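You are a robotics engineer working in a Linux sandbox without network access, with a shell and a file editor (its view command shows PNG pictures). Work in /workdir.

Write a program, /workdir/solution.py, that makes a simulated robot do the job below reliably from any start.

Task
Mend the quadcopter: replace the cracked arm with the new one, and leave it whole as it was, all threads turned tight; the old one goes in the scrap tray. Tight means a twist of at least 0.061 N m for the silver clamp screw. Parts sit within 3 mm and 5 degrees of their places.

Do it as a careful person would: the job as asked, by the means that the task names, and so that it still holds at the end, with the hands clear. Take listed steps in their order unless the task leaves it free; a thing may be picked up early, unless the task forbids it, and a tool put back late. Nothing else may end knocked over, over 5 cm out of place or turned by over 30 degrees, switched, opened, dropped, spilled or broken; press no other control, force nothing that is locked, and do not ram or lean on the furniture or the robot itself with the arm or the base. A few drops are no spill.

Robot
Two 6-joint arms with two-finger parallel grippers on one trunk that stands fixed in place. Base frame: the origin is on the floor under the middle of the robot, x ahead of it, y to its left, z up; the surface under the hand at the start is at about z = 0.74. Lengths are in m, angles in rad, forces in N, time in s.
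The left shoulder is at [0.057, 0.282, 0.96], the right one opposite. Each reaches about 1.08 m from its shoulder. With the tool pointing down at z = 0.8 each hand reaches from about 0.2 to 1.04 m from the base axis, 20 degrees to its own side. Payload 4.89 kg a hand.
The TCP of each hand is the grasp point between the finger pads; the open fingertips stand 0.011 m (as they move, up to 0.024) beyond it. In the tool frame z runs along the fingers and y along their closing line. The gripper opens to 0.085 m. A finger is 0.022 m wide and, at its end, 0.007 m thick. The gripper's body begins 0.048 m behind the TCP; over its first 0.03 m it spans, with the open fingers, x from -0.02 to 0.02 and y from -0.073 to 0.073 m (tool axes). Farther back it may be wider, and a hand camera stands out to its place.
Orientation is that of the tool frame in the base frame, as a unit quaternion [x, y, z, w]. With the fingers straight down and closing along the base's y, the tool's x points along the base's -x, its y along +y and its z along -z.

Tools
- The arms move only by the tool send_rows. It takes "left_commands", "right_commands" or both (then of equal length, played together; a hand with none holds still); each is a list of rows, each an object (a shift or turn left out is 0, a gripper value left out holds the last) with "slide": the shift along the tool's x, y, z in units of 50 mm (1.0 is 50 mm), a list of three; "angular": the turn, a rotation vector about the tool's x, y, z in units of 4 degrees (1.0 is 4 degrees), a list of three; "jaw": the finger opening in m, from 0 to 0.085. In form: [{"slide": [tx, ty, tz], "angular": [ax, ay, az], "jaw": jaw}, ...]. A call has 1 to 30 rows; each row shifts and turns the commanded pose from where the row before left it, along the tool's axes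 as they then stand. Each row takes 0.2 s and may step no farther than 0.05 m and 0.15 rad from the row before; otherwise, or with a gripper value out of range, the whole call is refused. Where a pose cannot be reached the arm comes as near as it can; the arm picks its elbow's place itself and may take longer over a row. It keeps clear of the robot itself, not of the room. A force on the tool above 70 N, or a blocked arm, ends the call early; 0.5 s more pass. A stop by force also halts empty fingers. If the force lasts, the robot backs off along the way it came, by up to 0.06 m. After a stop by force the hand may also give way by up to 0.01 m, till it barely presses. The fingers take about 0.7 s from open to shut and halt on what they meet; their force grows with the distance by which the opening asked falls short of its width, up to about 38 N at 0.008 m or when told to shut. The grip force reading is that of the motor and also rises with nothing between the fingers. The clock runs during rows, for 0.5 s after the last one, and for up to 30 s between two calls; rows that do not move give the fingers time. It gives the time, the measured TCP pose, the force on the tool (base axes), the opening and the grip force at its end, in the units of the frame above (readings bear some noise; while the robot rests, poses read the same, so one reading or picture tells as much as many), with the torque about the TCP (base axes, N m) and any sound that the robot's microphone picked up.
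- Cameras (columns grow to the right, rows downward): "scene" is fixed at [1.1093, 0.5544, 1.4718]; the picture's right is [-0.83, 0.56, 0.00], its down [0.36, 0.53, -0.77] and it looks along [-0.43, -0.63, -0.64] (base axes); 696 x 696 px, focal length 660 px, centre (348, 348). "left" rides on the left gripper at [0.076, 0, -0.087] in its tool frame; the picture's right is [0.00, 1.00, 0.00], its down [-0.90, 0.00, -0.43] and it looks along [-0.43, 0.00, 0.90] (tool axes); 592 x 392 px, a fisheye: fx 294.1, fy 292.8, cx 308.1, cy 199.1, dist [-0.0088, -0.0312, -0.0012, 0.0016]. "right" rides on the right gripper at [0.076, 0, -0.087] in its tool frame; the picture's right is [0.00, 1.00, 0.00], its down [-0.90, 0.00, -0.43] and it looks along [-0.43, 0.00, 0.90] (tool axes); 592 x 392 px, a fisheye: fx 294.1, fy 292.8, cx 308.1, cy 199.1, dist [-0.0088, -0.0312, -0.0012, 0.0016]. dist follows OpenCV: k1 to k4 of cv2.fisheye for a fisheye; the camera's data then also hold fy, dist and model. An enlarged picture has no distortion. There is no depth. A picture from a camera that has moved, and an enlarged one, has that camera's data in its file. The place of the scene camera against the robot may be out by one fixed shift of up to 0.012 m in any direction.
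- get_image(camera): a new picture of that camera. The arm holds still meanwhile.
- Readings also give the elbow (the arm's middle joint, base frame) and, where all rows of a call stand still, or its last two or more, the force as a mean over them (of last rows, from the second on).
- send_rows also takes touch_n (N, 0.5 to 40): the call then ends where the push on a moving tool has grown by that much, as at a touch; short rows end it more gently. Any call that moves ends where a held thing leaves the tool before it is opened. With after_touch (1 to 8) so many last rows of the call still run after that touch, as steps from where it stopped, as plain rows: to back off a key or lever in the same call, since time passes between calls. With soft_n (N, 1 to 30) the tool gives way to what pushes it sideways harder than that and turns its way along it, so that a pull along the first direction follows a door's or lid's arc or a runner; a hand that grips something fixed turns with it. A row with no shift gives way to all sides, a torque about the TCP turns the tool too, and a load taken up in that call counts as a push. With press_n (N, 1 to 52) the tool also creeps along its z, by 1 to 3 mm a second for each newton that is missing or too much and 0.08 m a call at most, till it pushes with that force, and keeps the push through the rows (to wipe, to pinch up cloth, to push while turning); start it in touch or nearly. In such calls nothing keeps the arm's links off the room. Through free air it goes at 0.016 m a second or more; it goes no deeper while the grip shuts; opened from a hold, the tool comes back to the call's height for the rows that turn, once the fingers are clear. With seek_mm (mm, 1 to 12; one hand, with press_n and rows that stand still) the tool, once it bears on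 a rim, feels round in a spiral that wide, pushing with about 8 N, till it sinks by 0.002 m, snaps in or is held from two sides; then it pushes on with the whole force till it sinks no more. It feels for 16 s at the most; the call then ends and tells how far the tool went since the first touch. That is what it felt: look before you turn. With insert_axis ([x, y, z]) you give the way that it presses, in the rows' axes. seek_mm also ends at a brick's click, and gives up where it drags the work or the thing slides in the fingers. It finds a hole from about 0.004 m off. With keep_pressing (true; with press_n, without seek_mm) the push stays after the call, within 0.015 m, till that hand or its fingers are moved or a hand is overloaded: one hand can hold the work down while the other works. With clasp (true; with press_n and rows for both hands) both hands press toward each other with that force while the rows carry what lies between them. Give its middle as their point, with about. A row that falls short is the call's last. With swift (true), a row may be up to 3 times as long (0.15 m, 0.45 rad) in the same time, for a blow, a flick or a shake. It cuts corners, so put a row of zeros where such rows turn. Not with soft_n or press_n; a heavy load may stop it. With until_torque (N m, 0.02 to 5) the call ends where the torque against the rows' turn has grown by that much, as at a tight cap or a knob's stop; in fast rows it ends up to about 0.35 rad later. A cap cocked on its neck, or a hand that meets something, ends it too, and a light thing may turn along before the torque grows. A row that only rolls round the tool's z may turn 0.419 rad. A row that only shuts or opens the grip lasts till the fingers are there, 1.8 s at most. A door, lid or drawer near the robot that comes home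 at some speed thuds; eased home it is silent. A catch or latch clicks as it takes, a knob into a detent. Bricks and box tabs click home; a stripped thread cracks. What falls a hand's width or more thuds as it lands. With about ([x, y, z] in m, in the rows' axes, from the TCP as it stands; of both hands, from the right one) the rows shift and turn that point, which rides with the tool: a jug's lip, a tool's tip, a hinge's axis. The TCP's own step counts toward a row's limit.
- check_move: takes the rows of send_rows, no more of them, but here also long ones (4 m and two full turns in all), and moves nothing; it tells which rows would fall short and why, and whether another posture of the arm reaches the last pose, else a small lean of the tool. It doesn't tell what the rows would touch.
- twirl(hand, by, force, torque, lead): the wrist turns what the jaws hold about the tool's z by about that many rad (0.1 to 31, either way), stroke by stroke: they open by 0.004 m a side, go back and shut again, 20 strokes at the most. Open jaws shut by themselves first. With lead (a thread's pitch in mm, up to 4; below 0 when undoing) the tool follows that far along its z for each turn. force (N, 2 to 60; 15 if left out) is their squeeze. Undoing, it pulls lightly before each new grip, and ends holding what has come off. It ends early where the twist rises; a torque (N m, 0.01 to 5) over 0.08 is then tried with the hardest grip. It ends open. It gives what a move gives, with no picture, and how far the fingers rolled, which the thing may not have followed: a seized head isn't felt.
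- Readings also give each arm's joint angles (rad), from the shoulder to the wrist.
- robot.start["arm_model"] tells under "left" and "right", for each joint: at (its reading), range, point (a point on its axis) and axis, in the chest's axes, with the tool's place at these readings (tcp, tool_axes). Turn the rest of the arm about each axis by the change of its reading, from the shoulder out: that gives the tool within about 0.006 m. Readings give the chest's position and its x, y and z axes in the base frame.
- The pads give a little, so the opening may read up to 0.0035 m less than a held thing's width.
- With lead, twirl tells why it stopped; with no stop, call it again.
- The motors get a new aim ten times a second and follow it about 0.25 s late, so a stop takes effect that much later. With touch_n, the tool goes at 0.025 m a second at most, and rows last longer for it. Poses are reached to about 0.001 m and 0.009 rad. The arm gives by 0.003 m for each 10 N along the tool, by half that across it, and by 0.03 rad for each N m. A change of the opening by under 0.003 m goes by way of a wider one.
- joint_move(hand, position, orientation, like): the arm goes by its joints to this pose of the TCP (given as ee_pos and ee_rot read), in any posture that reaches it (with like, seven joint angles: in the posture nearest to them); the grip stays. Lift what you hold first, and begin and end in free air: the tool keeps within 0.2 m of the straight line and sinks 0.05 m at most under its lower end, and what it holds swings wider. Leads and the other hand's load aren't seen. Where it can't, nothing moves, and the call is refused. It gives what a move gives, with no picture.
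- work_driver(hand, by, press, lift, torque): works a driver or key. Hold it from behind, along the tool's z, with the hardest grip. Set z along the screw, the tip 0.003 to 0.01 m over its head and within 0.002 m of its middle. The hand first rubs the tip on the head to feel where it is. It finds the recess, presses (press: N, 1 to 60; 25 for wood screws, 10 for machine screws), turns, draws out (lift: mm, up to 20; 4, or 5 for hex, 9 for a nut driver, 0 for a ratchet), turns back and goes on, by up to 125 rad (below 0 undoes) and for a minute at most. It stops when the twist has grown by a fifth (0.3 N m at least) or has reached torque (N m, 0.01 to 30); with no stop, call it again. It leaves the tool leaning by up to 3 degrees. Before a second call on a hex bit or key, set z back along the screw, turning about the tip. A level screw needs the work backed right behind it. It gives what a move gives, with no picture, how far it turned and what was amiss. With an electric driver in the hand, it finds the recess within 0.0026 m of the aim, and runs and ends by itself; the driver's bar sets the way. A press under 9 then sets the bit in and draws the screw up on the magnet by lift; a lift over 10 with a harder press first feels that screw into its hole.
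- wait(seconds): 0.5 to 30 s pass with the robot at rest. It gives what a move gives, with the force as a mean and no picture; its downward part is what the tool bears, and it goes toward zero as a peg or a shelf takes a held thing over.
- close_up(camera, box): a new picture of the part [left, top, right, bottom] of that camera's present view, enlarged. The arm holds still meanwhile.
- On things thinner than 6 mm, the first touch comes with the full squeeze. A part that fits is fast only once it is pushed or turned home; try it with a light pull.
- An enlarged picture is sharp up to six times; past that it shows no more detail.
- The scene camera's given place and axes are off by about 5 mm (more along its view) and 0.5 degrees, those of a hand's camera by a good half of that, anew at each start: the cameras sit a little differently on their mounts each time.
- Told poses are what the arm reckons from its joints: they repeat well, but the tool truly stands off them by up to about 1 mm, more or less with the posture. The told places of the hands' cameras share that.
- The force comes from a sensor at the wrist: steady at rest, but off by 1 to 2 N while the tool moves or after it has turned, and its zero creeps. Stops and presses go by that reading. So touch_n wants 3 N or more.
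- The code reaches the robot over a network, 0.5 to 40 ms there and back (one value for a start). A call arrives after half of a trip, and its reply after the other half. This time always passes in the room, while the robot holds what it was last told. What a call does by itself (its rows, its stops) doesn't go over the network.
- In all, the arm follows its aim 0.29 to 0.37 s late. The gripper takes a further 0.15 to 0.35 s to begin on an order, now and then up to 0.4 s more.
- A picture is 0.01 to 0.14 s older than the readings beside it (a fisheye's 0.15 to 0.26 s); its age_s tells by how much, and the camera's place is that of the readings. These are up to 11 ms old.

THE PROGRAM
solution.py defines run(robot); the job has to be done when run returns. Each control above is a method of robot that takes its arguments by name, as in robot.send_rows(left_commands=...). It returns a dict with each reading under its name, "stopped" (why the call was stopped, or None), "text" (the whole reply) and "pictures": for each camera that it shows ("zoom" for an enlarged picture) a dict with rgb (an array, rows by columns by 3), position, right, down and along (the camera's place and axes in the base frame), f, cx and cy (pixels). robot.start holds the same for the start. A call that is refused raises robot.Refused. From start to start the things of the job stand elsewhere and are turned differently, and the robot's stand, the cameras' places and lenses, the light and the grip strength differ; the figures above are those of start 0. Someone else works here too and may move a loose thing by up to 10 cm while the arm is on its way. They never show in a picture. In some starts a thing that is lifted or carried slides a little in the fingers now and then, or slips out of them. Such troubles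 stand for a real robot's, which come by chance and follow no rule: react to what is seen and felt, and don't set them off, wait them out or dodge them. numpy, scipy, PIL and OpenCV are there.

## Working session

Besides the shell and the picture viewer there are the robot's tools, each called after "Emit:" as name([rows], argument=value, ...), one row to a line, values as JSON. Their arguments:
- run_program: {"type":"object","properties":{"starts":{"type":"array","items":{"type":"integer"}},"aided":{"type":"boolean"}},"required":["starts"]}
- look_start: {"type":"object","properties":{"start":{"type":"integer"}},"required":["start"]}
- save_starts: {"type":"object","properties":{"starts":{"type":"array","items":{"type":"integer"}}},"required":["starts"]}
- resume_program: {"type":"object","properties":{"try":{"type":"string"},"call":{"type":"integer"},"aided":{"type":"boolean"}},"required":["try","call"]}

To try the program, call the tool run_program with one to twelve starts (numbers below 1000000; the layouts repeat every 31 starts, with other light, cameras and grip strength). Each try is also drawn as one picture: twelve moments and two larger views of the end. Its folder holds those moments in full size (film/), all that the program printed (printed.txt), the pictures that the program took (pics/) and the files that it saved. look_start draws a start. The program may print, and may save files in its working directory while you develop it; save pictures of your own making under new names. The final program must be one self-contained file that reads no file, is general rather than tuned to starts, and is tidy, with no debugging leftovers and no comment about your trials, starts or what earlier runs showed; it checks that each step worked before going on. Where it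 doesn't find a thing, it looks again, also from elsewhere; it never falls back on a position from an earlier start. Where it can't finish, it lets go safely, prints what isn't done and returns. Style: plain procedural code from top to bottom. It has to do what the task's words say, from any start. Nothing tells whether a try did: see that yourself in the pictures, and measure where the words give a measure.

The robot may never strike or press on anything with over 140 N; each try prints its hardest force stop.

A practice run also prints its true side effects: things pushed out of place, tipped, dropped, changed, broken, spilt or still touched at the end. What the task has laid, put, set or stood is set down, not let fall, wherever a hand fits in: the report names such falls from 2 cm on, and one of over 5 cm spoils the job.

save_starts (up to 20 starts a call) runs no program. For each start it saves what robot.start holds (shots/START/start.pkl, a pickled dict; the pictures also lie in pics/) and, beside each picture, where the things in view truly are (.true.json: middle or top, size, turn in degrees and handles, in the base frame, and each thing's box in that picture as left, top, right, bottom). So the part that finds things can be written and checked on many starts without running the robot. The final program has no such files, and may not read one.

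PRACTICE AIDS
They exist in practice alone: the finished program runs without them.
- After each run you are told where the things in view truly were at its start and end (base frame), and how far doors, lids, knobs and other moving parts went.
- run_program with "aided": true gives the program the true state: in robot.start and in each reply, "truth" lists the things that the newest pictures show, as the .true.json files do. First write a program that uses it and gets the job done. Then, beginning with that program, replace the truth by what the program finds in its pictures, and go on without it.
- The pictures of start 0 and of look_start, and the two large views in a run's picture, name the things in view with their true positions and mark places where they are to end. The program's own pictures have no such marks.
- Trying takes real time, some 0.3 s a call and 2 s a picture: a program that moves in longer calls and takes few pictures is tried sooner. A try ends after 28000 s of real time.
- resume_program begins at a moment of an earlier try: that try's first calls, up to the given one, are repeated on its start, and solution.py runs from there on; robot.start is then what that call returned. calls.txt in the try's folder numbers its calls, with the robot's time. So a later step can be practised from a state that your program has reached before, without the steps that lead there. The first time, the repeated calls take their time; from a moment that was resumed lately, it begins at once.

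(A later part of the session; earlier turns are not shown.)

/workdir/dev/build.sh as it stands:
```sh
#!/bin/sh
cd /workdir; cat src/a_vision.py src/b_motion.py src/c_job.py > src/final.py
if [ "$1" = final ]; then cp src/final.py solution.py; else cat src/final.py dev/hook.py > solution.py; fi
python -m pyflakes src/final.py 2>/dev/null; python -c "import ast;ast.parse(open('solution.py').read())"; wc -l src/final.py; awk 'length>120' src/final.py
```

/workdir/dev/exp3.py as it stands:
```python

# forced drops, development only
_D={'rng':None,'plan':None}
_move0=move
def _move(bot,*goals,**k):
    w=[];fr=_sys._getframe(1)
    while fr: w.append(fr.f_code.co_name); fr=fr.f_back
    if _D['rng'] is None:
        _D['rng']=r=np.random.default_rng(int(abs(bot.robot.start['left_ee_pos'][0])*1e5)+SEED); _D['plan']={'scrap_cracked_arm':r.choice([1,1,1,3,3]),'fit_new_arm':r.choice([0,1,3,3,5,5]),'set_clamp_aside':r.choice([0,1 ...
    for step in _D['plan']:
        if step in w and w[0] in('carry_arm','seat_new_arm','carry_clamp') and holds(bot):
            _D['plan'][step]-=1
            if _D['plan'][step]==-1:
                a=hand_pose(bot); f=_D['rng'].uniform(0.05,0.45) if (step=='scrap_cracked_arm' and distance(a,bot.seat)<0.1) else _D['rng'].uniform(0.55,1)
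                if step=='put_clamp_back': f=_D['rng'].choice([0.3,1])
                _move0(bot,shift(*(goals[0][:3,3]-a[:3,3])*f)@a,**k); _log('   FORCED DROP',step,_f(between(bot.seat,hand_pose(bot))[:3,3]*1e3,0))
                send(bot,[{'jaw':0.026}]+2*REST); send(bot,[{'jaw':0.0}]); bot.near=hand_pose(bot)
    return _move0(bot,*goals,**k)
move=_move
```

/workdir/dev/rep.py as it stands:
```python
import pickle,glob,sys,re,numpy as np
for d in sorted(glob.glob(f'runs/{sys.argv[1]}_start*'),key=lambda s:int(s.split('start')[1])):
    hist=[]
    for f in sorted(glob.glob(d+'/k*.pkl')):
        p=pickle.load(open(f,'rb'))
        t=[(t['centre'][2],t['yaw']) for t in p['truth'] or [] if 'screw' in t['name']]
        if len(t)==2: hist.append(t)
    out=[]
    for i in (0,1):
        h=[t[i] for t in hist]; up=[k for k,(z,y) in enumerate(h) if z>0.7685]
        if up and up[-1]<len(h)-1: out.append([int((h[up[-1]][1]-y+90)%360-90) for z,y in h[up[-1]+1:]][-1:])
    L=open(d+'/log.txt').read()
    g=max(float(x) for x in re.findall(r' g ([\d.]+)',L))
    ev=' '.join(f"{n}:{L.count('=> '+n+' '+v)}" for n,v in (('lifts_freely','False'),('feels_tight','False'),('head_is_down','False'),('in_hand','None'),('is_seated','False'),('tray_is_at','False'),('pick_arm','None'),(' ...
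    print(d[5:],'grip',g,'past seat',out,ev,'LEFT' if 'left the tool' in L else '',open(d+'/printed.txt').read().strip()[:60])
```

Emit:
run_program(starts=[33,36,38,43,44,45,46,47,48,49,50,51], aided=true)

```text
start 33: the program ran to its end; ended at 759 s after 384 calls; force stops 0; side effects: none; picture: runs/019_start33/film.png
truly, at the start (base frame, m): new arm middle [0.732, -0.048, 0.766], turned -134.0 degrees; red arm clamp middle [0.859, 0.09, 0.769], turned 180.0 degrees; silver clamp screw middle [0.872, 0.09, 0.766], turned -135.0 degrees; silver clamp screw middle [0.846, 0.09, 0.766], turned -135.0 degrees; cracked arm middle [0.818, 0.09, 0.772], turned 180.0 degrees; scrap tray top [0.762, -0.162, 0.744], turned -136.0 degrees; scrap tray middle [0.762, -0.162, 0.755], turned -136.0 degrees; leaflet middle [1.071, -0.132, 0.873], turned -135.0 degrees
truly, at the end (base frame, m): new arm middle [0.819, 0.09, 0.772], turned 179.0 degrees; red arm clamp middle [0.859, 0.09, 0.769], turned 179.0 degrees; silver clamp screw middle [0.872, 0.09, 0.766], turned 14.0 degrees; silver clamp screw middle [0.846, 0.09, 0.766], turned 16.0 degrees; cracked arm middle [0.749, -0.152, 0.756], turned 45.0 degrees; scrap tray top [0.762, -0.163, 0.744], turned -136.0 degrees; long-range quadcopter middle [0.928, 0.089, 0.778], turned -135.0 degrees; yellow hex driver middle [1.081, 0.227, 0.815], turned -135.0 degrees; scrap tray middle [0.762, -0.163, 0.755], turned -136.0 degrees; leaflet middle [1.071, -0.132, 0.873], turned -135.0 degrees
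OVER [14.0, 24.0] [14.0, 17.0] [14.0, 16.0] 
The new arm is fitted, both screws are tight and the cracked arm lies in the tray.

start 36: the program ran to its end; ended at 575 s after 246 calls; force stops 0; side effects: none; picture: runs/019_start36/film.png
truly, at the start (base frame, m): new arm middle [0.638, -0.054, 0.761], turned -176.0 degrees; red arm clamp middle [0.859, 0.019, 0.769], turned 180.0 degrees; silver clamp screw middle [0.872, 0.019, 0.766], turned -135.0 degrees; silver clamp screw middle [0.846, 0.019, 0.766], turned -135.0 degrees; cracked arm middle [0.818, 0.019, 0.772], turned 180.0 degrees; scrap tray top [0.771, -0.216, 0.744], turned -151.0 degrees; scrap tray middle [0.771, -0.216, 0.755], turned -151.0 degrees
truly, at the end (base frame, m): new arm middle [0.818, 0.02, 0.772], turned 180.0 degrees; red arm clamp middle [0.859, 0.019, 0.769], turned 179.0 degrees; silver clamp screw middle [0.872, 0.019, 0.766], turned -5.0 degrees; silver clamp screw middle [0.846, 0.02, 0.766], turned -21.0 degrees; cracked arm middle [0.765, -0.218, 0.765], turned 31.0 degrees; scrap tray top [0.771, -0.216, 0.744], turned -151.0 degrees; long-range quadcopter middle [0.928, 0.019, 0.778], turned -136.0 degrees; yellow hex driver middle [1.08, 0.157, 0.815], turned -135.0 degrees; scrap tray middle [0.771, -0.216, 0.755], turned -151.0 degrees; leaflet middle [1.133, -0.148, 0.873], turned -131.0 degrees
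OVER [-5.0, -11.0] [-5.0, -21.0] [-5.0, -21.0] 
The new arm is fitted, both screws are tight and the cracked arm lies in the tray.

start 38: the program ran to its end; ended at 662 s after 291 calls; force stops 0; side effects: none; picture: runs/019_start38/film.png
truly, at the start (base frame, m): new arm middle [0.623, -0.002, 0.761], turned -114.0 degrees; red arm clamp middle [0.824, 0.054, 0.769], turned -180.0 degrees; silver clamp screw middle [0.837, 0.054, 0.766], turned -135.0 degrees; silver clamp screw middle [0.811, 0.054, 0.766], turned -135.0 degrees; cracked arm middle [0.783, 0.054, 0.772], turned -180.0 degrees; scrap tray top [0.76, -0.175, 0.744], turned 26.0 degrees; scrap tray middle [0.76, -0.175, 0.755], turned 26.0 degrees
truly, at the end (base frame, m): new arm middle [0.783, 0.056, 0.772], turned 179.0 degrees; red arm clamp middle [0.824, 0.056, 0.769], turned 179.0 degrees; silver clamp screw middle [0.837, 0.055, 0.766], turned 8.0 degrees; silver clamp screw middle [0.811, 0.056, 0.766], turned -6.0 degrees; cracked arm middle [0.759, -0.177, 0.765], turned 25.0 degrees; scrap tray top [0.76, -0.175, 0.744], turned 26.0 degrees; long-range quadcopter middle [0.893, 0.054, 0.778], turned -136.0 degrees; yellow hex driver middle [1.045, 0.192, 0.815], turned -135.0 degrees; scrap tray middle [0.76, -0.175, 0.755], turned 26.0 degrees; leaflet middle [1.034, -0.191, 0.873], turned -137.0 degrees
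OVER [8.0, 3.0] [8.0, -4.0] [8.0, -6.0] 
The new arm is fitted, both screws are tight and the cracked arm lies in the tray.

start 43: the program ran to its end; ended at 537 s after 247 calls; force stops 0; side effects: none; picture: runs/019_start43/film.png
truly, at the start (base frame, m): new arm middle [0.657, -0.077, 0.766], turned -179.0 degrees; red arm clamp middle [0.824, 0.054, 0.769], turned 180.0 degrees; cracked arm middle [0.783, 0.054, 0.772], turned 180.0 degrees; scrap tray top [0.779, -0.189, 0.744], turned -143.0 degrees; scrap tray middle [0.779, -0.189, 0.755], turned -143.0 degrees
truly, at the end (base frame, m): new arm middle [0.783, 0.056, 0.772], turned 179.0 degrees; red arm clamp middle [0.824, 0.055, 0.769], turned 179.0 degrees; silver clamp screw middle [0.837, 0.055, 0.766], turned 13.0 degrees; silver clamp screw middle [0.811, 0.055, 0.766], turned 2.0 degrees; cracked arm middle [0.777, -0.19, 0.765], turned 37.0 degrees; scrap tray top [0.779, -0.189, 0.744], turned -143.0 degrees; long-range quadcopter middle [0.893, 0.054, 0.778], turned -136.0 degrees; scrap tray middle [0.779, -0.189, 0.755], turned -143.0 degrees; leaflet middle [1.079, -0.138, 0.873], turned -135.0 degrees
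OVER [13.0, 9.0] [13.0, 2.0] [13.0, 2.0] 
The new arm is fitted, both screws are tight and the cracked arm lies in the tray.

start 44: the program ran to its end; ended at 573 s after 245 calls; force stops 0; side effects: none; picture: runs/019_start44/film.png
truly, at the start (base frame, m): new arm middle [0.638, -0.128, 0.766], turned -170.0 degrees; red arm clamp middle [0.789, 0.019, 0.769], turned 180.0 degrees; silver clamp screw middle [0.802, 0.019, 0.766], turned -135.0 degrees; silver clamp screw middle [0.776, 0.019, 0.766], turned -135.0 degrees; cracked arm middle [0.748, 0.019, 0.772], turned 180.0 degrees; scrap tray top [0.731, -0.218, 0.744], turned -135.0 degrees; scrap tray middle [0.731, -0.218, 0.755], turned -135.0 degrees
truly, at the end (base frame, m): new arm middle [0.748, 0.02, 0.772], turned 179.0 degrees; red arm clamp middle [0.789, 0.019, 0.769], turned 179.0 degrees; silver clamp screw middle [0.802, 0.019, 0.766], turned 2.0 degrees; silver clamp screw middle [0.776, 0.019, 0.766], turned -9.0 degrees; cracked arm middle [0.731, -0.219, 0.765], turned 45.0 degrees; scrap tray top [0.731, -0.218, 0.744], turned -135.0 degrees; long-range quadcopter middle [0.858, 0.019, 0.778], turned -136.0 degrees; yellow hex driver middle [1.01, 0.157, 0.815], turned -135.0 degrees; scrap tray middle [0.731, -0.218, 0.755], turned -135.0 degrees; leaflet middle [1.035, -0.174, 0.873], turned -137.0 degrees
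OVER [2.0, 1.0] [2.0, -7.0] [2.0, -9.0] 
The new arm is fitted, both screws are tight and the cracked arm lies in the tray.

start 45: the program ran to its end; ended at 566 s after 246 calls; force stops 0; side effects: none; picture: runs/019_start45/film.png
truly, at the start (base frame, m): new arm middle [0.703, 0.005, 0.761], turned -7.0 degrees; red arm clamp middle [0.895, 0.125, 0.769], turned 180.0 degrees; silver clamp screw middle [0.908, 0.125, 0.766], turned -135.0 degrees; silver clamp screw middle [0.882, 0.125, 0.766], turned -135.0 degrees; cracked arm middle [0.854, 0.125, 0.772], turned 180.0 degrees; scrap tray top [0.827, -0.098, 0.744], turned 43.0 degrees; scrap tray middle [0.827, -0.098, 0.755], turned 43.0 degrees
truly, at the end (base frame, m): new arm middle [0.854, 0.126, 0.772], turned 180.0 degrees; red arm clamp middle [0.895, 0.126, 0.769], turned 180.0 degrees; silver clamp screw middle [0.908, 0.125, 0.766], turned 11.0 degrees; silver clamp screw middle [0.882, 0.126, 0.766], turned -12.0 degrees; cracked arm middle [0.828, -0.1, 0.765], turned 44.0 degrees; long-range quadcopter middle [0.964, 0.125, 0.778], turned -135.0 degrees; yellow hex driver middle [1.116, 0.263, 0.815], turned -135.0 degrees; scrap tray middle [0.827, -0.098, 0.755], turned 43.0 degrees; leaflet middle [1.145, -0.05, 0.873], turned -137.0 degrees
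OVER [12.0, -2.0] [12.0, -10.0] [11.0, -12.0] 
The new arm is fitted, both screws are tight and the cracked arm lies in the tray.

start 46: the program ran to its end; ended at 583 s after 247 calls; force stops 0; side effects: none; picture: runs/019_start46/film.png
truly, at the start (base frame, m): new arm middle [0.76, 0.001, 0.761], turned -33.0 degrees; red arm clamp middle [0.859, 0.09, 0.769], turned 180.0 degrees; silver clamp screw middle [0.872, 0.09, 0.766], turned -135.0 degrees; silver clamp screw middle [0.846, 0.09, 0.766], turned -135.0 degrees; cracked arm middle [0.818, 0.09, 0.772], turned 180.0 degrees; scrap tray top [0.789, -0.179, 0.744], turned -132.0 degrees; scrap tray middle [0.789, -0.179, 0.755], turned -132.0 degrees
truly, at the end (base frame, m): new arm middle [0.819, 0.089, 0.772], turned 180.0 degrees; red arm clamp middle [0.86, 0.089, 0.769], turned -180.0 degrees; silver clamp screw middle [0.873, 0.089, 0.766], turned 18.0 degrees; silver clamp screw middle [0.847, 0.089, 0.766], turned 13.0 degrees; cracked arm middle [0.788, -0.182, 0.765], turned 48.0 degrees; scrap tray top [0.789, -0.179, 0.744], turned -132.0 degrees; long-range quadcopter middle [0.929, 0.09, 0.778], turned -135.0 degrees; yellow hex driver middle [1.081, 0.227, 0.815], turned -135.0 degrees; leaflet middle [1.071, -0.14, 0.873], turned -135.0 degrees; scrap tray middle [0.789, -0.179, 0.755], turned -132.0 degrees
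OVER [18.0, 20.0] [18.0, 14.0] [18.0, 13.0] 
The new arm is fitted, both screws are tight and the cracked arm lies in the tray.

start 47: the program ran to its end; ended at 667 s after 306 calls; force stops 0; side effects: none; picture: runs/019_start47/film.png
truly, at the start (base frame, m): new arm middle [0.608, -0.085, 0.761], turned -60.0 degrees; red arm clamp middle [0.824, 0.054, 0.769], turned 180.0 degrees; cracked arm middle [0.783, 0.054, 0.772], turned 180.0 degrees; scrap tray top [0.762, -0.191, 0.744], turned -148.0 degrees; scrap tray middle [0.762, -0.191, 0.755], turned -148.0 degrees
truly, at the end (base frame, m): new arm middle [0.783, 0.053, 0.772], turned -179.0 degrees; red arm clamp middle [0.824, 0.054, 0.769], turned -180.0 degrees; silver clamp screw middle [0.837, 0.054, 0.766], turned 12.0 degrees; silver clamp screw middle [0.811, 0.054, 0.766], turned 14.0 degrees; cracked arm middle [0.76, -0.192, 0.765], turned 32.0 degrees; scrap tray top [0.762, -0.191, 0.744], turned -148.0 degrees; long-range quadcopter middle [0.893, 0.054, 0.778], turned -135.0 degrees; yellow hex driver middle [1.045, 0.192, 0.815], turned -135.0 degrees; scrap tray middle [0.762, -0.191, 0.755], turned -148.0 degrees; leaflet middle [1.034, -0.181, 0.873], turned -136.0 degrees
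OVER [11.0, 22.0] [11.0, 15.0] [12.0, 14.0] 
The new arm is fitted, both screws are tight and the cracked arm lies in the tray.

start 48: the program ran to its end; ended at 633 s after 286 calls; force stops 0; side effects: none; picture: runs/019_start48/film.png
truly, at the start (base frame, m): new arm middle [0.698, -0.036, 0.761], turned -27.0 degrees; red arm clamp middle [0.895, 0.125, 0.769], turned 180.0 degrees; silver clamp screw middle [0.908, 0.125, 0.766], turned -135.0 degrees; silver clamp screw middle [0.882, 0.125, 0.766], turned -135.0 degrees; cracked arm middle [0.854, 0.125, 0.772], turned 180.0 degrees; scrap tray top [0.844, -0.123, 0.744], turned -135.0 degrees
truly, at the end (base frame, m): new arm middle [0.854, 0.125, 0.772], turned -180.0 degrees; red arm clamp middle [0.895, 0.125, 0.769], turned -180.0 degrees; silver clamp screw middle [0.908, 0.125, 0.766], turned 35.0 degrees; silver clamp screw middle [0.882, 0.125, 0.766], turned -2.0 degrees; cracked arm middle [0.843, -0.125, 0.765], turned 47.0 degrees; scrap tray top [0.844, -0.123, 0.744], turned -135.0 degrees; long-range quadcopter middle [0.964, 0.125, 0.778], turned -135.0 degrees; yellow hex driver middle [1.116, 0.263, 0.815], turned -135.0 degrees; scrap tray middle [0.844, -0.123, 0.755], turned -135.0 degrees; leaflet middle [1.11, -0.093, 0.873], turned -135.0 degrees
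OVER [35.0, 6.0] [35.0, -1.0] [35.0, -2.0] 
The new arm is fitted, both screws are tight and the cracked arm lies in the tray.

start 49: the program ran to its end; ended at 643 s after 279 calls; force stops 0; side effects: none; picture: runs/019_start49/film.png
truly, at the start (base frame, m): new arm middle [0.686, 0.053, 0.761], turned 121.0 degrees; red arm clamp middle [0.859, 0.09, 0.769], turned 180.0 degrees; cracked arm middle [0.818, 0.09, 0.772], turned 180.0 degrees; scrap tray top [0.796, -0.186, 0.744], turned -112.0 degrees; scrap tray middle [0.796, -0.186, 0.755], turned -112.0 degrees
truly, at the end (base frame, m): new arm middle [0.819, 0.092, 0.772], turned 179.0 degrees; red arm clamp middle [0.86, 0.091, 0.769], turned 179.0 degrees; silver clamp screw middle [0.873, 0.09, 0.766], turned 6.0 degrees; silver clamp screw middle [0.847, 0.091, 0.766], turned -10.0 degrees; cracked arm middle [0.799, -0.186, 0.765], turned -112.0 degrees; scrap tray top [0.796, -0.186, 0.744], turned -112.0 degrees; long-range quadcopter middle [0.929, 0.09, 0.778], turned -136.0 degrees; yellow hex driver middle [1.081, 0.227, 0.815], turned -135.0 degrees; scrap tray middle [0.796, -0.186, 0.755], turned -112.0 degrees; leaflet middle [1.16, -0.057, 0.873], turned -137.0 degrees
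OVER [6.0, 0.0] [6.0, -9.0] [6.0, -10.0] 
The new arm is fitted, both screws are tight and the cracked arm lies in the tray.

start 50: the program ran to its end; ended at 578 s after 247 calls; force stops 0; side effects: none; picture: runs/019_start50/film.png
truly, at the start (base frame, m): new arm middle [0.619, -0.074, 0.761], turned 16.0 degrees; red arm clamp middle [0.824, -0.016, 0.769], turned 180.0 degrees; silver clamp screw middle [0.837, -0.016, 0.766], turned -135.0 degrees; silver clamp screw middle [0.811, -0.016, 0.766], turned -135.0 degrees; cracked arm middle [0.783, -0.016, 0.772], turned 180.0 degrees; scrap tray top [0.748, -0.249, 0.744], turned -145.0 degrees; scrap tray middle [0.748, -0.249, 0.755], turned -145.0 degrees
truly, at the end (base frame, m): new arm middle [0.783, -0.016, 0.772], turned -180.0 degrees; red arm clamp middle [0.824, -0.016, 0.769], turned -180.0 degrees; silver clamp screw middle [0.837, -0.016, 0.766], turned 12.0 degrees; silver clamp screw middle [0.811, -0.016, 0.766], turned 4.0 degrees; cracked arm middle [0.746, -0.252, 0.765], turned 36.0 degrees; scrap tray top [0.748, -0.249, 0.744], turned -145.0 degrees; long-range quadcopter middle [0.893, -0.017, 0.778], turned -136.0 degrees; yellow hex driver middle [1.045, 0.121, 0.815], turned -135.0 degrees; scrap tray middle [0.748, -0.249, 0.755], turned -145.0 degrees; leaflet middle [1.048, -0.239, 0.873], turned -134.0 degrees
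OVER [12.0, 10.0] [12.0, 4.0] [12.0, 4.0] 
The new arm is fitted, both screws are tight and the cracked arm lies in the tray.

start 51: the program ran to its end; ended at 644 s after 283 calls; force stops 0; side effects: none; picture: runs/019_start51/film.png
truly, at the start (base frame, m): new arm middle [0.665, -0.105, 0.761], turned 96.0 degrees; red arm clamp middle [0.859, 0.019, 0.769], turned -180.0 degrees; silver clamp screw middle [0.846, 0.019, 0.766], turned -135.0 degrees; cracked arm middle [0.818, 0.019, 0.772], turned -180.0 degrees; scrap tray top [0.789, -0.219, 0.744], turned -135.0 degrees; scrap tray middle [0.789, -0.219, 0.755], turned -135.0 degrees
truly, at the end (base frame, m): new arm middle [0.819, 0.02, 0.772], turned 180.0 degrees; red arm clamp middle [0.86, 0.02, 0.769], turned 180.0 degrees; silver clamp screw middle [0.873, 0.02, 0.766], turned -4.0 degrees; silver clamp screw middle [0.847, 0.02, 0.766], turned -36.0 degrees; cracked arm middle [0.789, -0.223, 0.765], turned 45.0 degrees; scrap tray top [0.789, -0.219, 0.744], turned -135.0 degrees; long-range quadcopter middle [0.929, 0.019, 0.778], turned -136.0 degrees; yellow hex driver middle [1.08, 0.157, 0.815], turned -135.0 degrees; scrap tray middle [0.789, -0.219, 0.755], turned -135.0 degrees; leaflet middle [1.075, -0.2, 0.873], turned -134.0 degrees
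OVER [-4.0, -29.0] [-4.0, -35.0] [-4.0, -36.0] 
The new arm is fitted, both screws are tight and the cracked arm lies in the tray.
```

```bash
cd /workdir; python dev/rep.py 019 | cut -c1-110 | sed 's/OVER.*//'; grep "drive_screw\|feels_tight" runs/019_start48/log.txt | sed 's/ t .* p / p /; s/tighten_screws\///; s/drive_screw\///' | grep -v PIC | cut -c1-140 | head -16
```

```text
019_start33 grip 40.5 past seat [[43], [47]]  LEFT 
The new arm is 
019_start36 grip 45.3 past seat [[48], [52]]   
The new arm 
019_start38 grip 28.7 past seat [[34], [39]]  LEFT 
The new arm is fitt
019_start43 grip 28.3 past seat [[32], [35]]   
The new arm is fit
019_start44 grip 43.4 past seat [[44], [47]]   
The new arm is fitt
019_start45 grip 41.6 past seat [[44], [50]]  LEFT 
The new arm i
019_start46 grip 28.7 past seat [[28], [33]]   
The new arm is 
019_start47 grip 27.7 past seat [[33], [34]]  LEFT 
The new arm is 
019_start48 grip 29.3 past seat [[31], [36]]   
The new arm is f
019_start49 grip 33.4 past seat [[39], [43]]   
The new arm is fit
019_start50 grip 24.6 past seat [[25], [29]]  LEFT 
The new arm is fi
019_start51 grip 41.4 past seat [[43], [46]]   
The new arm 
204 straddle/arrive p [908.1 125.0 818.3] F [-3.1 -2.4 0.1] Tz -0.06 w 13.6 g 0.0 j6 -0.003  
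205 straddle/arrive p [908.1 125.0 818.5] F [-3.6 -1.9 0.1] Tz -0.05 w 13.6 g 0.2 j6 -0.003  
206 straddle/arrive p [908.1 124.1 817.4] F [-3.7 -2.3 0.1] Tz -0.05 w 13.6 g 0.1 j6 -0.003  
207 straddle/lower p [908.3 125.2 800.1] F [0.1 0.6 0.3] Tz 0.01 w 13.6 g 0.1 j6 -0.005 {'touch_n': 3} 
208 stroke p [907.8 125.1 799.6] F [-4.4 -2.7 0.6] Tz -0.06 w 13.6 g 0.1 j6 2.855  
209 stroke p [908.5 124.1 801.3] F [4.4 2.7 3.4] Tz 0.05 w 7.6 g 28.7 j6 -2.855  
210 stroke p [908.0 123.9 799.8] F [-3.1 -2.7 0.1] Tz -0.07 w 13.6 g 0.0 j6 2.848  
211 stroke p [907.9 124.9 799.9] F [3.9 2.4 -0.1] Tz 0.05 w 8.0 g 28.5 j6 -2.85  
212 stroke p [908.0 124.9 800.2] F [-3.1 -2.5 1.5] Tz -0.06 w 13.1 g 0.0 j6 2.852  
213 stroke p [907.9 124.7 800.0] F [3.6 1.7 0.2] Tz 0.05 w 7.1 g 29.1 j6 -2.857  
214 stroke p [908.0 124.4 799.9] F [-2.7 -2.1 1.3] Tz -0.07 w 13.1 g 0.1 j6 2.857  
215 stroke p [907.7 124.9 799.9] F [3.9 1.8 -0.2] Tz 0.06 w 8.0 g 28.8 j6 -2.857  
216 stroke p [908.3 124.6 799.4] F [-3.8 -3.4 1.3] Tz -0.08 w 13.1 g 0.0 j6 2.859  
217 stroke p [907.3 124.9 800.7] F [3.5 2.0 0.5] Tz 0.1 w 7.1 g 28.9 j6 -2.852  
218 stroke p [907.4 124.8 801.1] F [-3.4 -2.7 0.9] Tz -0.06 w 13.1 g 0.0 j6 2.847  
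219 stroke p [908.0 125.0 799.9] F [0.7 3.6 3.7] Tz 0.11 w 7.1 g 28.5 j6 -2.859  
```

```bash
cd /workdir; dev/build.sh; (echo "SEED=2"; cat dev/exp3.py) >> solution.py
```

```text
1131 src/final.py
```

Emit:
run_program(starts=[52,53,54,55,56,57,58,59,60,61,62,63], aided=true)

```text
start 52: the program ran to its end; ended at 630 s after 318 calls; force stops 0; side effects: none; picture: runs/020_start52/film.png
truly, at the start (base frame, m): new arm middle [0.687, -0.065, 0.761], turned 78.0 degrees; red arm clamp middle [0.859, 0.09, 0.769], turned 180.0 degrees; silver clamp screw middle [0.872, 0.09, 0.766], turned -135.0 degrees; silver clamp screw middle [0.846, 0.09, 0.766], turned -135.0 degrees; cracked arm middle [0.818, 0.09, 0.772], turned 180.0 degrees; scrap tray top [0.778, -0.162, 0.744], turned -145.0 degrees; scrap tray middle [0.778, -0.162, 0.755], turned -145.0 degrees
truly, at the end (base frame, m): new arm middle [0.819, 0.09, 0.772], turned -180.0 degrees; red arm clamp middle [0.86, 0.089, 0.769], turned -180.0 degrees; silver clamp screw middle [0.873, 0.09, 0.766], turned -20.0 degrees; silver clamp screw middle [0.847, 0.09, 0.766], turned -2.0 degrees; cracked arm middle [0.772, -0.154, 0.756], turned 32.0 degrees; scrap tray top [0.778, -0.163, 0.744], turned -145.0 degrees; long-range quadcopter middle [0.929, 0.09, 0.778], turned -135.0 degrees; yellow hex driver middle [1.081, 0.227, 0.815], turned -135.0 degrees; scrap tray middle [0.778, -0.163, 0.755], turned -145.0 degrees; leaflet middle [1.131, -0.097, 0.873], turned -137.0 degrees
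The new arm is fitted, both screws are tight and the cracked arm lies in the tray.

start 53: the program ran to its end; ended at 635 s after 319 calls; force stops 0; side effects: none; picture: runs/020_start53/film.png
truly, at the start (base frame, m): new arm middle [0.583, -0.125, 0.761], turned 95.0 degrees; red arm clamp middle [0.644, 0.071, 0.769], turned -135.0 degrees; silver clamp screw middle [0.653, 0.08, 0.766], turned -90.0 degrees; silver clamp screw middle [0.635, 0.062, 0.766], turned -90.0 degrees; cracked arm middle [0.615, 0.042, 0.772], turned -135.0 degrees; scrap tray top [0.758, -0.134, 0.744], turned -101.0 degrees; yellow hex driver middle [0.703, 0.325, 0.815], turned -90.0 degrees; long-range quadcopter middle [0.693, 0.12, 0.778], turned -90.0 degrees; scrap tray middle [0.758, -0.134, 0.755], turned -101.0 degrees
truly, at the end (base frame, m): new arm middle [0.615, 0.043, 0.772], turned -135.0 degrees; red arm clamp middle [0.644, 0.072, 0.769], turned -135.0 degrees; silver clamp screw middle [0.653, 0.081, 0.766], turned 41.0 degrees; silver clamp screw middle [0.634, 0.063, 0.766], turned 47.0 degrees; cracked arm middle [0.758, -0.132, 0.765], turned -101.0 degrees; scrap tray top [0.759, -0.134, 0.744], turned -101.0 degrees; long-range quadcopter middle [0.693, 0.12, 0.778], turned -91.0 degrees; yellow hex driver middle [0.703, 0.325, 0.815], turned -90.0 degrees; scrap tray middle [0.759, -0.134, 0.755], turned -101.0 degrees; leaflet middle [0.958, 0.11, 0.873], turned -88.0 degrees
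The new arm is fitted, both screws are tight and the cracked arm lies in the tray.

start 54: the program ran to its end; ended at 580 s after 350 calls; force stops 0; side effects: none; picture: runs/020_start54/film.png
truly, at the start (base frame, m): new arm middle [0.635, -0.044, 0.761], turned -82.0 degrees; red arm clamp middle [0.859, 0.09, 0.769], turned 180.0 degrees; silver clamp screw middle [0.872, 0.09, 0.766], turned -135.0 degrees; silver clamp screw middle [0.846, 0.09, 0.766], turned -135.0 degrees; cracked arm middle [0.818, 0.09, 0.772], turned 180.0 degrees; scrap tray top [0.774, -0.173, 0.744], turned -120.0 degrees
truly, at the end (base frame, m): new arm middle [0.819, 0.089, 0.772], turned 180.0 degrees; red arm clamp middle [0.858, 0.125, 0.754], turned 179.0 degrees; silver clamp screw middle [0.872, 0.117, 0.752], turned 10.0 degrees; silver clamp screw middle [0.845, 0.117, 0.752], turned -8.0 degrees; cracked arm middle [0.778, -0.171, 0.765], turned -120.0 degrees; scrap tray top [0.774, -0.173, 0.744], turned -120.0 degrees; long-range quadcopter middle [0.929, 0.09, 0.778], turned -134.0 degrees; yellow hex driver middle [1.081, 0.227, 0.815], turned -135.0 degrees; scrap tray middle [0.774, -0.173, 0.755], turned -120.0 degrees; leaflet middle [1.109, -0.116, 0.873], turned -136.0 degrees
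Stopped, as the clamp does not sit on the arm. Not done: put the clamp back, tighten the screws.

start 55: the program ran to its end; ended at 646 s after 320 calls; force stops 0; side effects: none; picture: runs/020_start55/film.png
truly, at the start (base frame, m): new arm middle [0.67, -0.133, 0.761], turned 43.0 degrees; red arm clamp middle [0.824, 0.054, 0.769], turned 180.0 degrees; silver clamp screw middle [0.837, 0.054, 0.766], turned -135.0 degrees; silver clamp screw middle [0.811, 0.054, 0.766], turned -135.0 degrees; cracked arm middle [0.783, 0.054, 0.772], turned 180.0 degrees; scrap tray top [0.765, -0.205, 0.744], turned -134.0 degrees; scrap tray middle [0.765, -0.205, 0.755], turned -134.0 degrees
truly, at the end (base frame, m): new arm middle [0.784, 0.056, 0.772], turned 179.0 degrees; red arm clamp middle [0.824, 0.055, 0.769], turned 179.0 degrees; silver clamp screw middle [0.837, 0.055, 0.766], turned 8.0 degrees; silver clamp screw middle [0.811, 0.056, 0.766], turned -4.0 degrees; cracked arm middle [0.774, -0.213, 0.756], turned 46.0 degrees; scrap tray top [0.765, -0.205, 0.744], turned -134.0 degrees; long-range quadcopter middle [0.893, 0.054, 0.778], turned -136.0 degrees; yellow hex driver middle [1.045, 0.192, 0.815], turned -135.0 degrees; scrap tray middle [0.765, -0.205, 0.755], turned -134.0 degrees; leaflet middle [1.051, -0.171, 0.873], turned -137.0 degrees
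The new arm is fitted, both screws are tight and the cracked arm lies in the tray.

start 56: the program ran to its end; ended at 571 s after 291 calls; force stops 0; side effects: none; picture: runs/020_start56/film.png
truly, at the start (base frame, m): new arm middle [0.621, -0.086, 0.766], turned 164.0 degrees; red arm clamp middle [0.789, 0.019, 0.769], turned -180.0 degrees; silver clamp screw middle [0.802, 0.019, 0.766], turned -135.0 degrees; silver clamp screw middle [0.776, 0.019, 0.766], turned -135.0 degrees; cracked arm middle [0.748, 0.019, 0.772], turned -180.0 degrees; scrap tray top [0.694, -0.225, 0.744], turned -143.0 degrees; scrap tray middle [0.694, -0.225, 0.755], turned -143.0 degrees; leaflet middle [0.967, -0.269, 0.873], turned -135.0 degrees; long-range quadcopter middle [0.858, 0.019, 0.778], turned -135.0 degrees
truly, at the end (base frame, m): new arm middle [0.748, 0.021, 0.772], turned 179.0 degrees; red arm clamp middle [0.789, 0.02, 0.769], turned 179.0 degrees; silver clamp screw middle [0.802, 0.02, 0.766], turned 9.0 degrees; silver clamp screw middle [0.776, 0.02, 0.766], turned 19.0 degrees; cracked arm middle [0.711, -0.251, 0.756], turned 31.0 degrees; scrap tray top [0.704, -0.242, 0.744], turned -148.0 degrees; long-range quadcopter middle [0.858, 0.019, 0.778], turned -136.0 degrees; yellow hex driver middle [1.01, 0.157, 0.815], turned -135.0 degrees; scrap tray middle [0.704, -0.242, 0.755], turned -148.0 degrees; leaflet middle [0.967, -0.269, 0.873], turned -135.0 degrees
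The new arm is fitted, both screws are tight and the cracked arm lies in the tray.

start 57: the program ran to its end; ended at 703 s after 372 calls; force stops 0; side effects: none; picture: runs/020_start57/film.png
truly, at the start (base frame, m): new arm middle [0.78, 0.005, 0.766], turned -63.0 degrees; red arm clamp middle [0.895, 0.125, 0.769], turned 180.0 degrees; silver clamp screw middle [0.908, 0.125, 0.766], turned -135.0 degrees; silver clamp screw middle [0.882, 0.125, 0.766], turned -135.0 degrees; cracked arm middle [0.854, 0.125, 0.772], turned 180.0 degrees; scrap tray top [0.844, -0.123, 0.744], turned -135.0 degrees
truly, at the end (base frame, m): new arm middle [0.854, 0.124, 0.772], turned 180.0 degrees; red arm clamp middle [0.895, 0.124, 0.769], turned 180.0 degrees; silver clamp screw middle [0.908, 0.125, 0.766], turned 8.0 degrees; silver clamp screw middle [0.882, 0.125, 0.766], turned 27.0 degrees; cracked arm middle [0.846, -0.125, 0.765], turned 45.0 degrees; scrap tray top [0.849, -0.129, 0.744], turned -137.0 degrees; long-range quadcopter middle [0.964, 0.125, 0.778], turned -135.0 degrees; yellow hex driver middle [1.116, 0.263, 0.815], turned -135.0 degrees; scrap tray middle [0.849, -0.129, 0.755], turned -137.0 degrees; leaflet middle [1.15, -0.059, 0.873], turned -133.0 degrees
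The new arm is fitted, both screws are tight and the cracked arm lies in the tray.

start 58: the program ran to its end; ended at 1064 s after 552 calls; force stops 0; side effects: none; picture: runs/020_start58/film.png
truly, at the start (base frame, m): new arm middle [0.736, -0.011, 0.766], turned -177.0 degrees; red arm clamp middle [0.895, 0.125, 0.769], turned 180.0 degrees; silver clamp screw middle [0.908, 0.125, 0.766], turned -135.0 degrees; silver clamp screw middle [0.882, 0.125, 0.766], turned -135.0 degrees; cracked arm middle [0.854, 0.125, 0.772], turned 180.0 degrees; scrap tray top [0.818, -0.162, 0.744], turned -135.0 degrees; scrap tray middle [0.818, -0.162, 0.755], turned -135.0 degrees
truly, at the end (base frame, m): new arm middle [0.854, 0.125, 0.772], turned 179.0 degrees; red arm clamp middle [0.895, 0.125, 0.769], turned 179.0 degrees; silver clamp screw middle [0.908, 0.125, 0.766], turned -17.0 degrees; silver clamp screw middle [0.882, 0.125, 0.766], turned 21.0 degrees; cracked arm middle [0.808, -0.151, 0.756], turned 41.0 degrees; scrap tray top [0.818, -0.162, 0.744], turned -135.0 degrees; long-range quadcopter middle [0.964, 0.125, 0.778], turned -135.0 degrees; yellow hex driver middle [1.116, 0.263, 0.815], turned -135.0 degrees; leaflet middle [1.16, -0.043, 0.873], turned -134.0 degrees; scrap tray middle [0.818, -0.162, 0.755], turned -135.0 degrees
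The new arm is fitted, both screws are tight and the cracked arm lies in the tray.

start 59: the program ran to its end; ended at 530 s after 262 calls; force stops 0; side effects: none; picture: runs/020_start59/film.png
truly, at the start (base frame, m): new arm middle [0.703, 0.002, 0.761], turned -1.0 degrees; red arm clamp middle [0.859, 0.09, 0.769], turned 180.0 degrees; silver clamp screw middle [0.872, 0.09, 0.766], turned -135.0 degrees; silver clamp screw middle [0.846, 0.09, 0.766], turned -135.0 degrees; cracked arm middle [0.818, 0.09, 0.772], turned 180.0 degrees; scrap tray top [0.796, -0.154, 0.744], turned -142.0 degrees; scrap tray middle [0.796, -0.154, 0.755], turned -142.0 degrees
truly, at the end (base frame, m): new arm middle [0.819, 0.089, 0.772], turned -180.0 degrees; red arm clamp middle [0.86, 0.089, 0.769], turned 180.0 degrees; silver clamp screw middle [0.872, 0.089, 0.766], turned -4.0 degrees; silver clamp screw middle [0.846, 0.089, 0.766], turned 5.0 degrees; cracked arm middle [0.787, -0.144, 0.756], turned 37.0 degrees; scrap tray top [0.796, -0.154, 0.744], turned -142.0 degrees; long-range quadcopter middle [0.928, 0.089, 0.778], turned -135.0 degrees; yellow hex driver middle [1.081, 0.227, 0.815], turned -135.0 degrees; scrap tray middle [0.796, -0.154, 0.755], turned -142.0 degrees; leaflet middle [1.064, -0.14, 0.873], turned -134.0 degrees
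The new arm is fitted, both screws are tight and the cracked arm lies in the tray.

start 60: the program ran to its end; ended at 674 s after 354 calls; force stops 0; side effects: none; picture: runs/020_start60/film.png
truly, at the start (base frame, m): new arm middle [0.57, -0.118, 0.761], turned -7.0 degrees; red arm clamp middle [0.789, 0.019, 0.769], turned 180.0 degrees; silver clamp screw middle [0.802, 0.019, 0.766], turned -135.0 degrees; silver clamp screw middle [0.776, 0.019, 0.766], turned -135.0 degrees; cracked arm middle [0.748, 0.019, 0.772], turned 180.0 degrees; scrap tray top [0.731, -0.22, 0.744], turned -132.0 degrees; scrap tray middle [0.731, -0.22, 0.755], turned -132.0 degrees
truly, at the end (base frame, m): new arm middle [0.748, 0.017, 0.772], turned -179.0 degrees; red arm clamp middle [0.789, 0.018, 0.769], turned -179.0 degrees; silver clamp screw middle [0.802, 0.018, 0.766], turned -13.0 degrees; silver clamp screw middle [0.776, 0.018, 0.766], turned -46.0 degrees; cracked arm middle [0.755, -0.233, 0.756], turned 49.0 degrees; long-range quadcopter middle [0.858, 0.019, 0.778], turned -134.0 degrees; yellow hex driver middle [1.01, 0.157, 0.815], turned -135.0 degrees; scrap tray middle [0.746, -0.23, 0.755], turned -129.0 degrees; leaflet middle [1.041, -0.177, 0.873], turned -133.0 degrees
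The new arm is fitted, both screws are tight and the cracked arm lies in the tray.

start 61: the program ran to its end; ended at 664 s after 335 calls; force stops 0; side effects: none; picture: runs/020_start61/film.png
truly, at the start (base frame, m): new arm middle [0.685, -0.014, 0.761], turned 71.0 degrees; red arm clamp middle [0.859, 0.09, 0.769], turned 180.0 degrees; silver clamp screw middle [0.872, 0.09, 0.766], turned -135.0 degrees; silver clamp screw middle [0.846, 0.09, 0.766], turned -135.0 degrees; cracked arm middle [0.818, 0.09, 0.772], turned 180.0 degrees; scrap tray top [0.757, -0.17, 0.744], turned -128.0 degrees; scrap tray middle [0.757, -0.17, 0.755], turned -128.0 degrees
truly, at the end (base frame, m): new arm middle [0.819, 0.091, 0.772], turned 179.0 degrees; red arm clamp middle [0.86, 0.091, 0.769], turned 179.0 degrees; silver clamp screw middle [0.872, 0.09, 0.766], turned 33.0 degrees; silver clamp screw middle [0.846, 0.091, 0.766], turned 9.0 degrees; cracked arm middle [0.751, -0.166, 0.756], turned 49.0 degrees; scrap tray top [0.76, -0.172, 0.744], turned -130.0 degrees; long-range quadcopter middle [0.928, 0.09, 0.778], turned -136.0 degrees; yellow hex driver middle [1.081, 0.227, 0.815], turned -135.0 degrees; scrap tray middle [0.76, -0.172, 0.755], turned -130.0 degrees; leaflet middle [1.093, -0.134, 0.873], turned -136.0 degrees
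The new arm is fitted, both screws are tight and the cracked arm lies in the tray.

start 62: the program ran to its end; ended at 535 s after 266 calls; force stops 0; side effects: none; picture: runs/020_start62/film.png
truly, at the start (base frame, m): new arm middle [0.625, 0.044, 0.761], turned -56.0 degrees; red arm clamp middle [0.824, 0.054, 0.769], turned 180.0 degrees; silver clamp screw middle [0.837, 0.054, 0.766], turned -135.0 degrees; silver clamp screw middle [0.811, 0.054, 0.766], turned -135.0 degrees; cracked arm middle [0.783, 0.054, 0.772], turned 180.0 degrees; scrap tray top [0.725, -0.176, 0.744], turned -160.0 degrees; scrap tray middle [0.725, -0.176, 0.755], turned -160.0 degrees
truly, at the end (base frame, m): new arm middle [0.783, 0.056, 0.772], turned 179.0 degrees; red arm clamp middle [0.824, 0.055, 0.769], turned 179.0 degrees; silver clamp screw middle [0.837, 0.055, 0.766], turned 25.0 degrees; silver clamp screw middle [0.811, 0.055, 0.766], turned 59.0 degrees; cracked arm middle [0.718, -0.187, 0.756], turned 13.0 degrees; scrap tray top [0.725, -0.176, 0.744], turned -160.0 degrees; long-range quadcopter middle [0.893, 0.054, 0.778], turned -136.0 degrees; yellow hex driver middle [1.045, 0.192, 0.815], turned -135.0 degrees; scrap tray middle [0.725, -0.176, 0.755], turned -160.0 degrees; leaflet middle [1.068, -0.144, 0.873], turned -134.0 degrees
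The new arm is fitted, both screws are tight and the cracked arm lies in the tray.

start 63: the program ran to its end; ended at 405 s after 216 calls; force stops 0; side effects: ra cracked is still touched; picture: runs/020_start63/film.png
truly, at the start (base frame, m): new arm middle [0.668, -0.058, 0.761], turned 40.0 degrees; red arm clamp middle [0.859, 0.09, 0.769], turned 180.0 degrees; silver clamp screw middle [0.872, 0.09, 0.766], turned -135.0 degrees; silver clamp screw middle [0.846, 0.09, 0.766], turned -135.0 degrees; cracked arm middle [0.818, 0.09, 0.772], turned 180.0 degrees; scrap tray top [0.805, -0.21, 0.744], turned 163.0 degrees; scrap tray middle [0.805, -0.21, 0.755], turned 163.0 degrees
truly, at the end (base frame, m): new arm middle [0.755, -0.223, 0.752], turned -18.0 degrees; red arm clamp middle [0.859, 0.158, 0.751], turned -178.0 degrees; silver clamp screw middle [0.872, 0.158, 0.759], turned 49.0 degrees; silver clamp screw middle [0.846, 0.158, 0.759], turned 32.0 degrees; cracked arm middle [0.748, -0.116, 0.824], turned 55.0 degrees; scrap tray top [0.847, -0.343, 0.744], turned -147.0 degrees; scrap tray middle [0.847, -0.343, 0.755], turned -147.0 degrees; long-range quadcopter middle [0.928, 0.089, 0.778], turned -135.0 degrees; leaflet middle [1.142, -0.074, 0.873], turned -135.0 degrees
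Stopped, as the hand met something (stopped in row 11 (left hand): the arm was blocked; the commanded pose is now the measured one). Not done: lay the cracked arm in the tray, fit the new arm, put the clamp back, tighten the screws.
The hand is not clear, as the hand met something (stopped in row 10 (left hand): the arm was blocked (forearm on something outside); the commanded pose is now the measured one).
```

```bash
cd /workdir; python dev/rep.py 020 | cut -c1-120 | sed 's/The new.*//'; awk '/^[0-9]/{n=$1} n>=84' runs/020_start63/log.txt | grep -v "fit \|search" | sed 's/ F \[/ F[/; s/ Tz.* w / w /; s/ j6 [-0-9.]*//; s/ t [0-9.]* p//; s/PIC left TRUTH//; s/ \(red\|sil\|lon\)\[[^]]*\][^ ]*//g; s/scrap_cracked_arm\///' | grep -v "zoom\|arrive\|lifts_freely" | cut -c1-135 | head -70
```

```text
020_start52 grip 39.7 past seat [[42], [46]] lifts_freely:1  
020_start53 grip 44.8 past seat [[65], [53]] is_seated:1  
020_start54 grip 45.5 past seat [[33], [57]] is_seated:6 LEFT Stopped, as the clamp does not sit on the arm. Not done: p
020_start55 grip 41.6 past seat [[41], [46]]  LEFT 
020_start56 grip 22.5 past seat [[27], [31]] lifts_freely:1 pick_arm:1  
020_start57 grip 37.5 past seat [[36], [40]]   
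020_start58 grip 32.9 past seat [[35], [39]] is_seated:1 tray_is_at:7 LEFT 
020_start59 grip 31.4 past seat [[37], [40]]   
020_start60 grip 45.5 past seat [[49], [51]] lifts_freely:3 pick_arm:2 LEFT 
020_start61 grip 24.6 past seat [[24], [31]] is_seated:2 LEFT 
020_start62 grip 27.3 past seat [[30], [35]]   
020_start63 grip 26.5 past seat [[-2], [-2]] tray_is_at:2  Stopped, as the hand met something (stopped in row 11 (left 
85 lift_cracked_arm/travel_near/travel [816.0 88.5 822.8] F[-0.3 -0.2 -0.1] w 10.0 g 0.1  
90 lift_cracked_arm/lower [815.0 88.8 778.2] F[-0.3 -0.7 0.0] w 26.0 g 0.1 {'touch_n': 3} 
91 lift_cracked_arm/set_jaw [815.0 88.9 778.2] F[-0.5 -0.2 0.2] w 16.1 g 25.9  
96 lay_in_tray/carry_arm [814.6 89.2 817.7] F[-0.3 -0.9 -0.7] w 16.1 g 25.8  
97 lay_in_tray/carry_arm [659.2 89.3 818.5] F[0.3 -0.2 -0.7] w 16.1 g 25.7  
98 lay_in_tray/carry_arm [659.2 89.2 817.8] F[-2.6 0.3 -4.4] w 16.1 g 25.8  
99 lay_in_tray/carry_arm [761.9 -122.2 817.2] F[-2.8 0.7 -4.6] w 16.1 g 25.3  
   FORCED DROP scrap_cracked_arm [97 211 53]
100 lay_in_tray/carry_arm [761.9 -122.1 817.2] F[-2.7 0.6 -4.6] w 26.0 g 0.1  
101 lay_in_tray/carry_arm [761.9 -122.1 817.3] F[-2.8 0.7 -4.4] w 0.0 g 20.7  
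102 lay_in_tray/carry_arm [803.9 -208.8 817.8] F[-2.7 0.2 -3.9] w 0.0 g 20.6  
103 locate/survey/travel [742.9 -168.2 1061.4] F[-1.6 0.4 -3.6] w 0.0 g 20.4  
104 locate/survey/snap  new[690 -93 752]/33/92 cra[748 -117 761]/-12/6 scr[805 -210 755]/163/0
106 locate/survey/travel [736.2 -108.3 1068.4] F[-1.9 0.0 -3.5] w 0.0 g 20.3  
107 locate/survey/snap  new[690 -93 752]/33/92 cra[748 -117 761]/-12/6 scr[805 -210 755]/163/0
111 pick_arm/look_at_arm/travel [775.9 -122.5 859.1] F[-2.5 0.3 -3.7] w 24.0 g 0.0  
113 pick_arm [752.7 -119.1 844.3] F[-2.5 0.7 -4.3] w 24.0 g 0.1  
114 pick_arm [757.7 -119.5 809.6] F[-0.1 0.1 0.0] w 24.0 g 0.2 {'touch_n': 8} 
119 pick_arm/lower [760.7 -120.1 788.3] F[-0.3 0.7 0.8] w 24.0 g 0.0 {'touch_n': 3} ['stopped in row 9 (left hand): the force on the to
120 pick_arm/rise [760.7 -120.1 788.4] F[0.0 0.1 0.6] w 24.0 g 0.0  
121 pick_arm [753.7 -119.5 844.8] F[-0.5 0.0 0.1] w 24.0 g 0.0  
122 pick_arm [734.0 -114.7 841.1] F[0.3 0.2 0.3] w 24.0 g 0.0  
123 pick_arm [737.6 -115.9 806.4] F[-0.1 -0.2 0.8] w 24.0 g 0.0 {'touch_n': 8} 
128 pick_arm/lower [740.3 -116.8 788.4] F[-0.1 0.1 0.7] w 24.0 g 0.1 {'touch_n': 3} ['stopped in row 8 (left hand): the force on the to
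129 pick_arm/rise [740.3 -116.8 788.4] F[0.1 0.0 -0.2] w 24.0 g 0.1  
130 pick_arm [734.4 -114.3 842.3] F[0.1 -0.1 -0.3] w 24.0 g 0.1  
131 pick_arm [784.9 -126.7 862.4] F[1.7 -0.9 2.7] w 42.0 g 0.0  
132 pick_arm [789.3 -126.3 828.0] F[0.4 0.4 0.2] w 42.0 g 0.1 {'touch_n': 8} 
137 pick_arm/lower [793.2 -123.2 796.7] F[-0.2 0.0 0.3] w 42.0 g 0.0 {'touch_n': 3} 
138 pick_arm/set_jaw [793.2 -123.2 796.8] F[-0.5 0.5 0.3] w 28.1 g 25.7  
141 pick_arm/rise [793.0 -123.9 823.9] F[-0.2 0.4 -0.8] w 28.1 g 25.2  
   => pick_arm [0.5 -89.7 -31.0] [0.1 -0.2 90.1] 
142 lay_in_tray/carry_arm [793.0 -124.0 823.8] F[-0.1 0.0 -1.0] w 28.1 g 26.0  
143 lay_in_tray/carry_arm [658.6 88.6 824.4] F[-0.2 0.1 -0.7] w 28.1 g 25.9  
144 lay_in_tray/carry_arm [659.3 90.1 825.5] F[0.1 -0.3 3.3] w 28.1 g 25.5  
145 lay_in_tray/carry_arm [840.6 -217.0 824.7] F[-0.3 0.8 2.0] w 28.1 g 26.1  
146 lay_in_tray/tray_is_at/snap  new[756 -223 754]/-18/90 cra[807 -213 779]/-17/22 scr[819 -310 755]/-168/0
   => tray_is_at False 
147 lay_in_tray/lay_down/carry_arm [840.5 -216.9 824.5] F[-0.2 0.8 2.3] w 28.1 g 26.2  
148 lay_in_tray/lay_down/carry_arm [656.8 88.5 822.9] F[0.5 -1.0 3.2] w 28.1 g 26.0  
149 lay_in_tray/lay_down/carry_arm [660.7 89.6 824.0] F[-0.3 -0.2 -0.2] w 28.1 g 25.7  
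150 lay_in_tray/lay_down/carry_arm [704.2 193.3 825.6] F[-0.4 -0.3 -0.8] w 28.1 g 26.0  
151 lay_down/set_down/lower [704.4 193.3 796.1] F[-0.3 0.3 0.7] w 28.1 g 25.5 {'touch_n': 3} ['stopped in row 14 (left hand): the force
152 lay_down/release/set_jaw [704.4 193.3 796.1] F[-0.7 0.7 0.6] w 37.9 g 0.0  
153 lay_down/release/rise [704.6 193.1 836.2] F[-0.4 0.4 -0.2] w 37.9 g 0.0  
154 locate/survey/travel [741.7 -168.1 1061.9] F[-2.1 1.2 -1.6] w 37.9 g 0.0  
155 locate/survey/snap  new[755 -223 752]/-18/92 cra[656 197 761]/-9/6 scr[819 -310 755]/-168/0
156 locate/survey/travel [723.7 -241.9 1050.0] F[-2.0 1.2 -1.7] w 37.9 g 0.1  
157 locate/survey/snap  new[755 -223 752]/-18/92 cra[656 197 761]/-9/6 scr[819 -310 755]/-168/0
159 locate/survey/travel [702.3 193.6 1069.1] F[-1.9 0.8 -2.9] w 37.9 g 0.2  
160 locate/survey/snap  new[755 -223 752]/-18/92 cra[656 197 761]/-9/6
161 locate/survey/travel [617.5 206.5 1069.8] F[-1.7 1.3 -2.2] w 37.9 g 0.0  
162 locate/survey/snap  new[755 -223 752]/-18/92 cra[656 197 761]/-9/6
166 pick_arm/look_at_arm/travel [681.9 192.9 859.7] F[-2.1 1.2 -2.0] w 24.0 g 0.1  
168 pick_arm [650.2 198.4 843.0] F[-1.8 1.5 -2.5] w 24.0 g 0.1  
169 pick_arm [653.7 198.0 807.7] F[-0.5 0.0 -0.1] w 24.0 g 0.0 {'touch_n': 8} 
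174 pick_arm/lower [659.0 196.3 767.8] F[0.1 -0.7 0.4] w 24.0 g 0.0 {'touch_n': 3} 
175 pick_arm/set_jaw [658.9 196.3 767.9] F[0.2 -0.8 0.5] w 16.1 g 26.2  
178 pick_arm/rise [659.4 196.4 796.3] F[0.1 -0.4 -0.7] w 16.1 g 25.9  
   => pick_arm [-44.9 0.5 -14.0] [0.2 0.3 0.1] 
179 lay_in_tray/carry_arm [659.3 196.4 817.8] F[0.3 -0.2 -0.9] w 16.1 g 25.8  
180 lay_in_tray/carry_arm [659.2 89.2 818.0] F[-0.2 -0.3 -1.0] w 16.1 g 26.3  
181 lay_in_tray/carry_arm [659.2 90.3 818.1] F[-1.7 0.4 -1.4] w 16.1 g 25.9  
182 lay_in_tray/carry_arm [810.7 -303.2 817.3] F[-1.6 -0.3 -1.3] w 16.1 g 25.9  
183 lay_in_tray/tray_is_at/snap  new[755 -223 752]/-18/92 cra[811 -306 811]/22/42 scr[847 -343 755]/-147/0
   => tray_is_at False 
184 lay_in_tray/lay_down/carry_arm [810.8 -303.1 817.3] F[-1.8 0.2 -1.0] w 16.1 g 25.5  
185 lay_in_tray/lay_down/carry_arm [660.7 89.7 819.4] F[-1.5 -0.8 -2.1] w 16.1 g 25.6  
186 lay_in_tray/lay_down/carry_arm [659.0 89.8 816.8] F[0.3 -0.6 -0.5] w 16.1 g 25.5  
187 lay_in_tray/lay_down/carry_arm [662.6 199.4 818.3] F[0.4 -0.6 -0.6] w 16.1 g 25.2  
```

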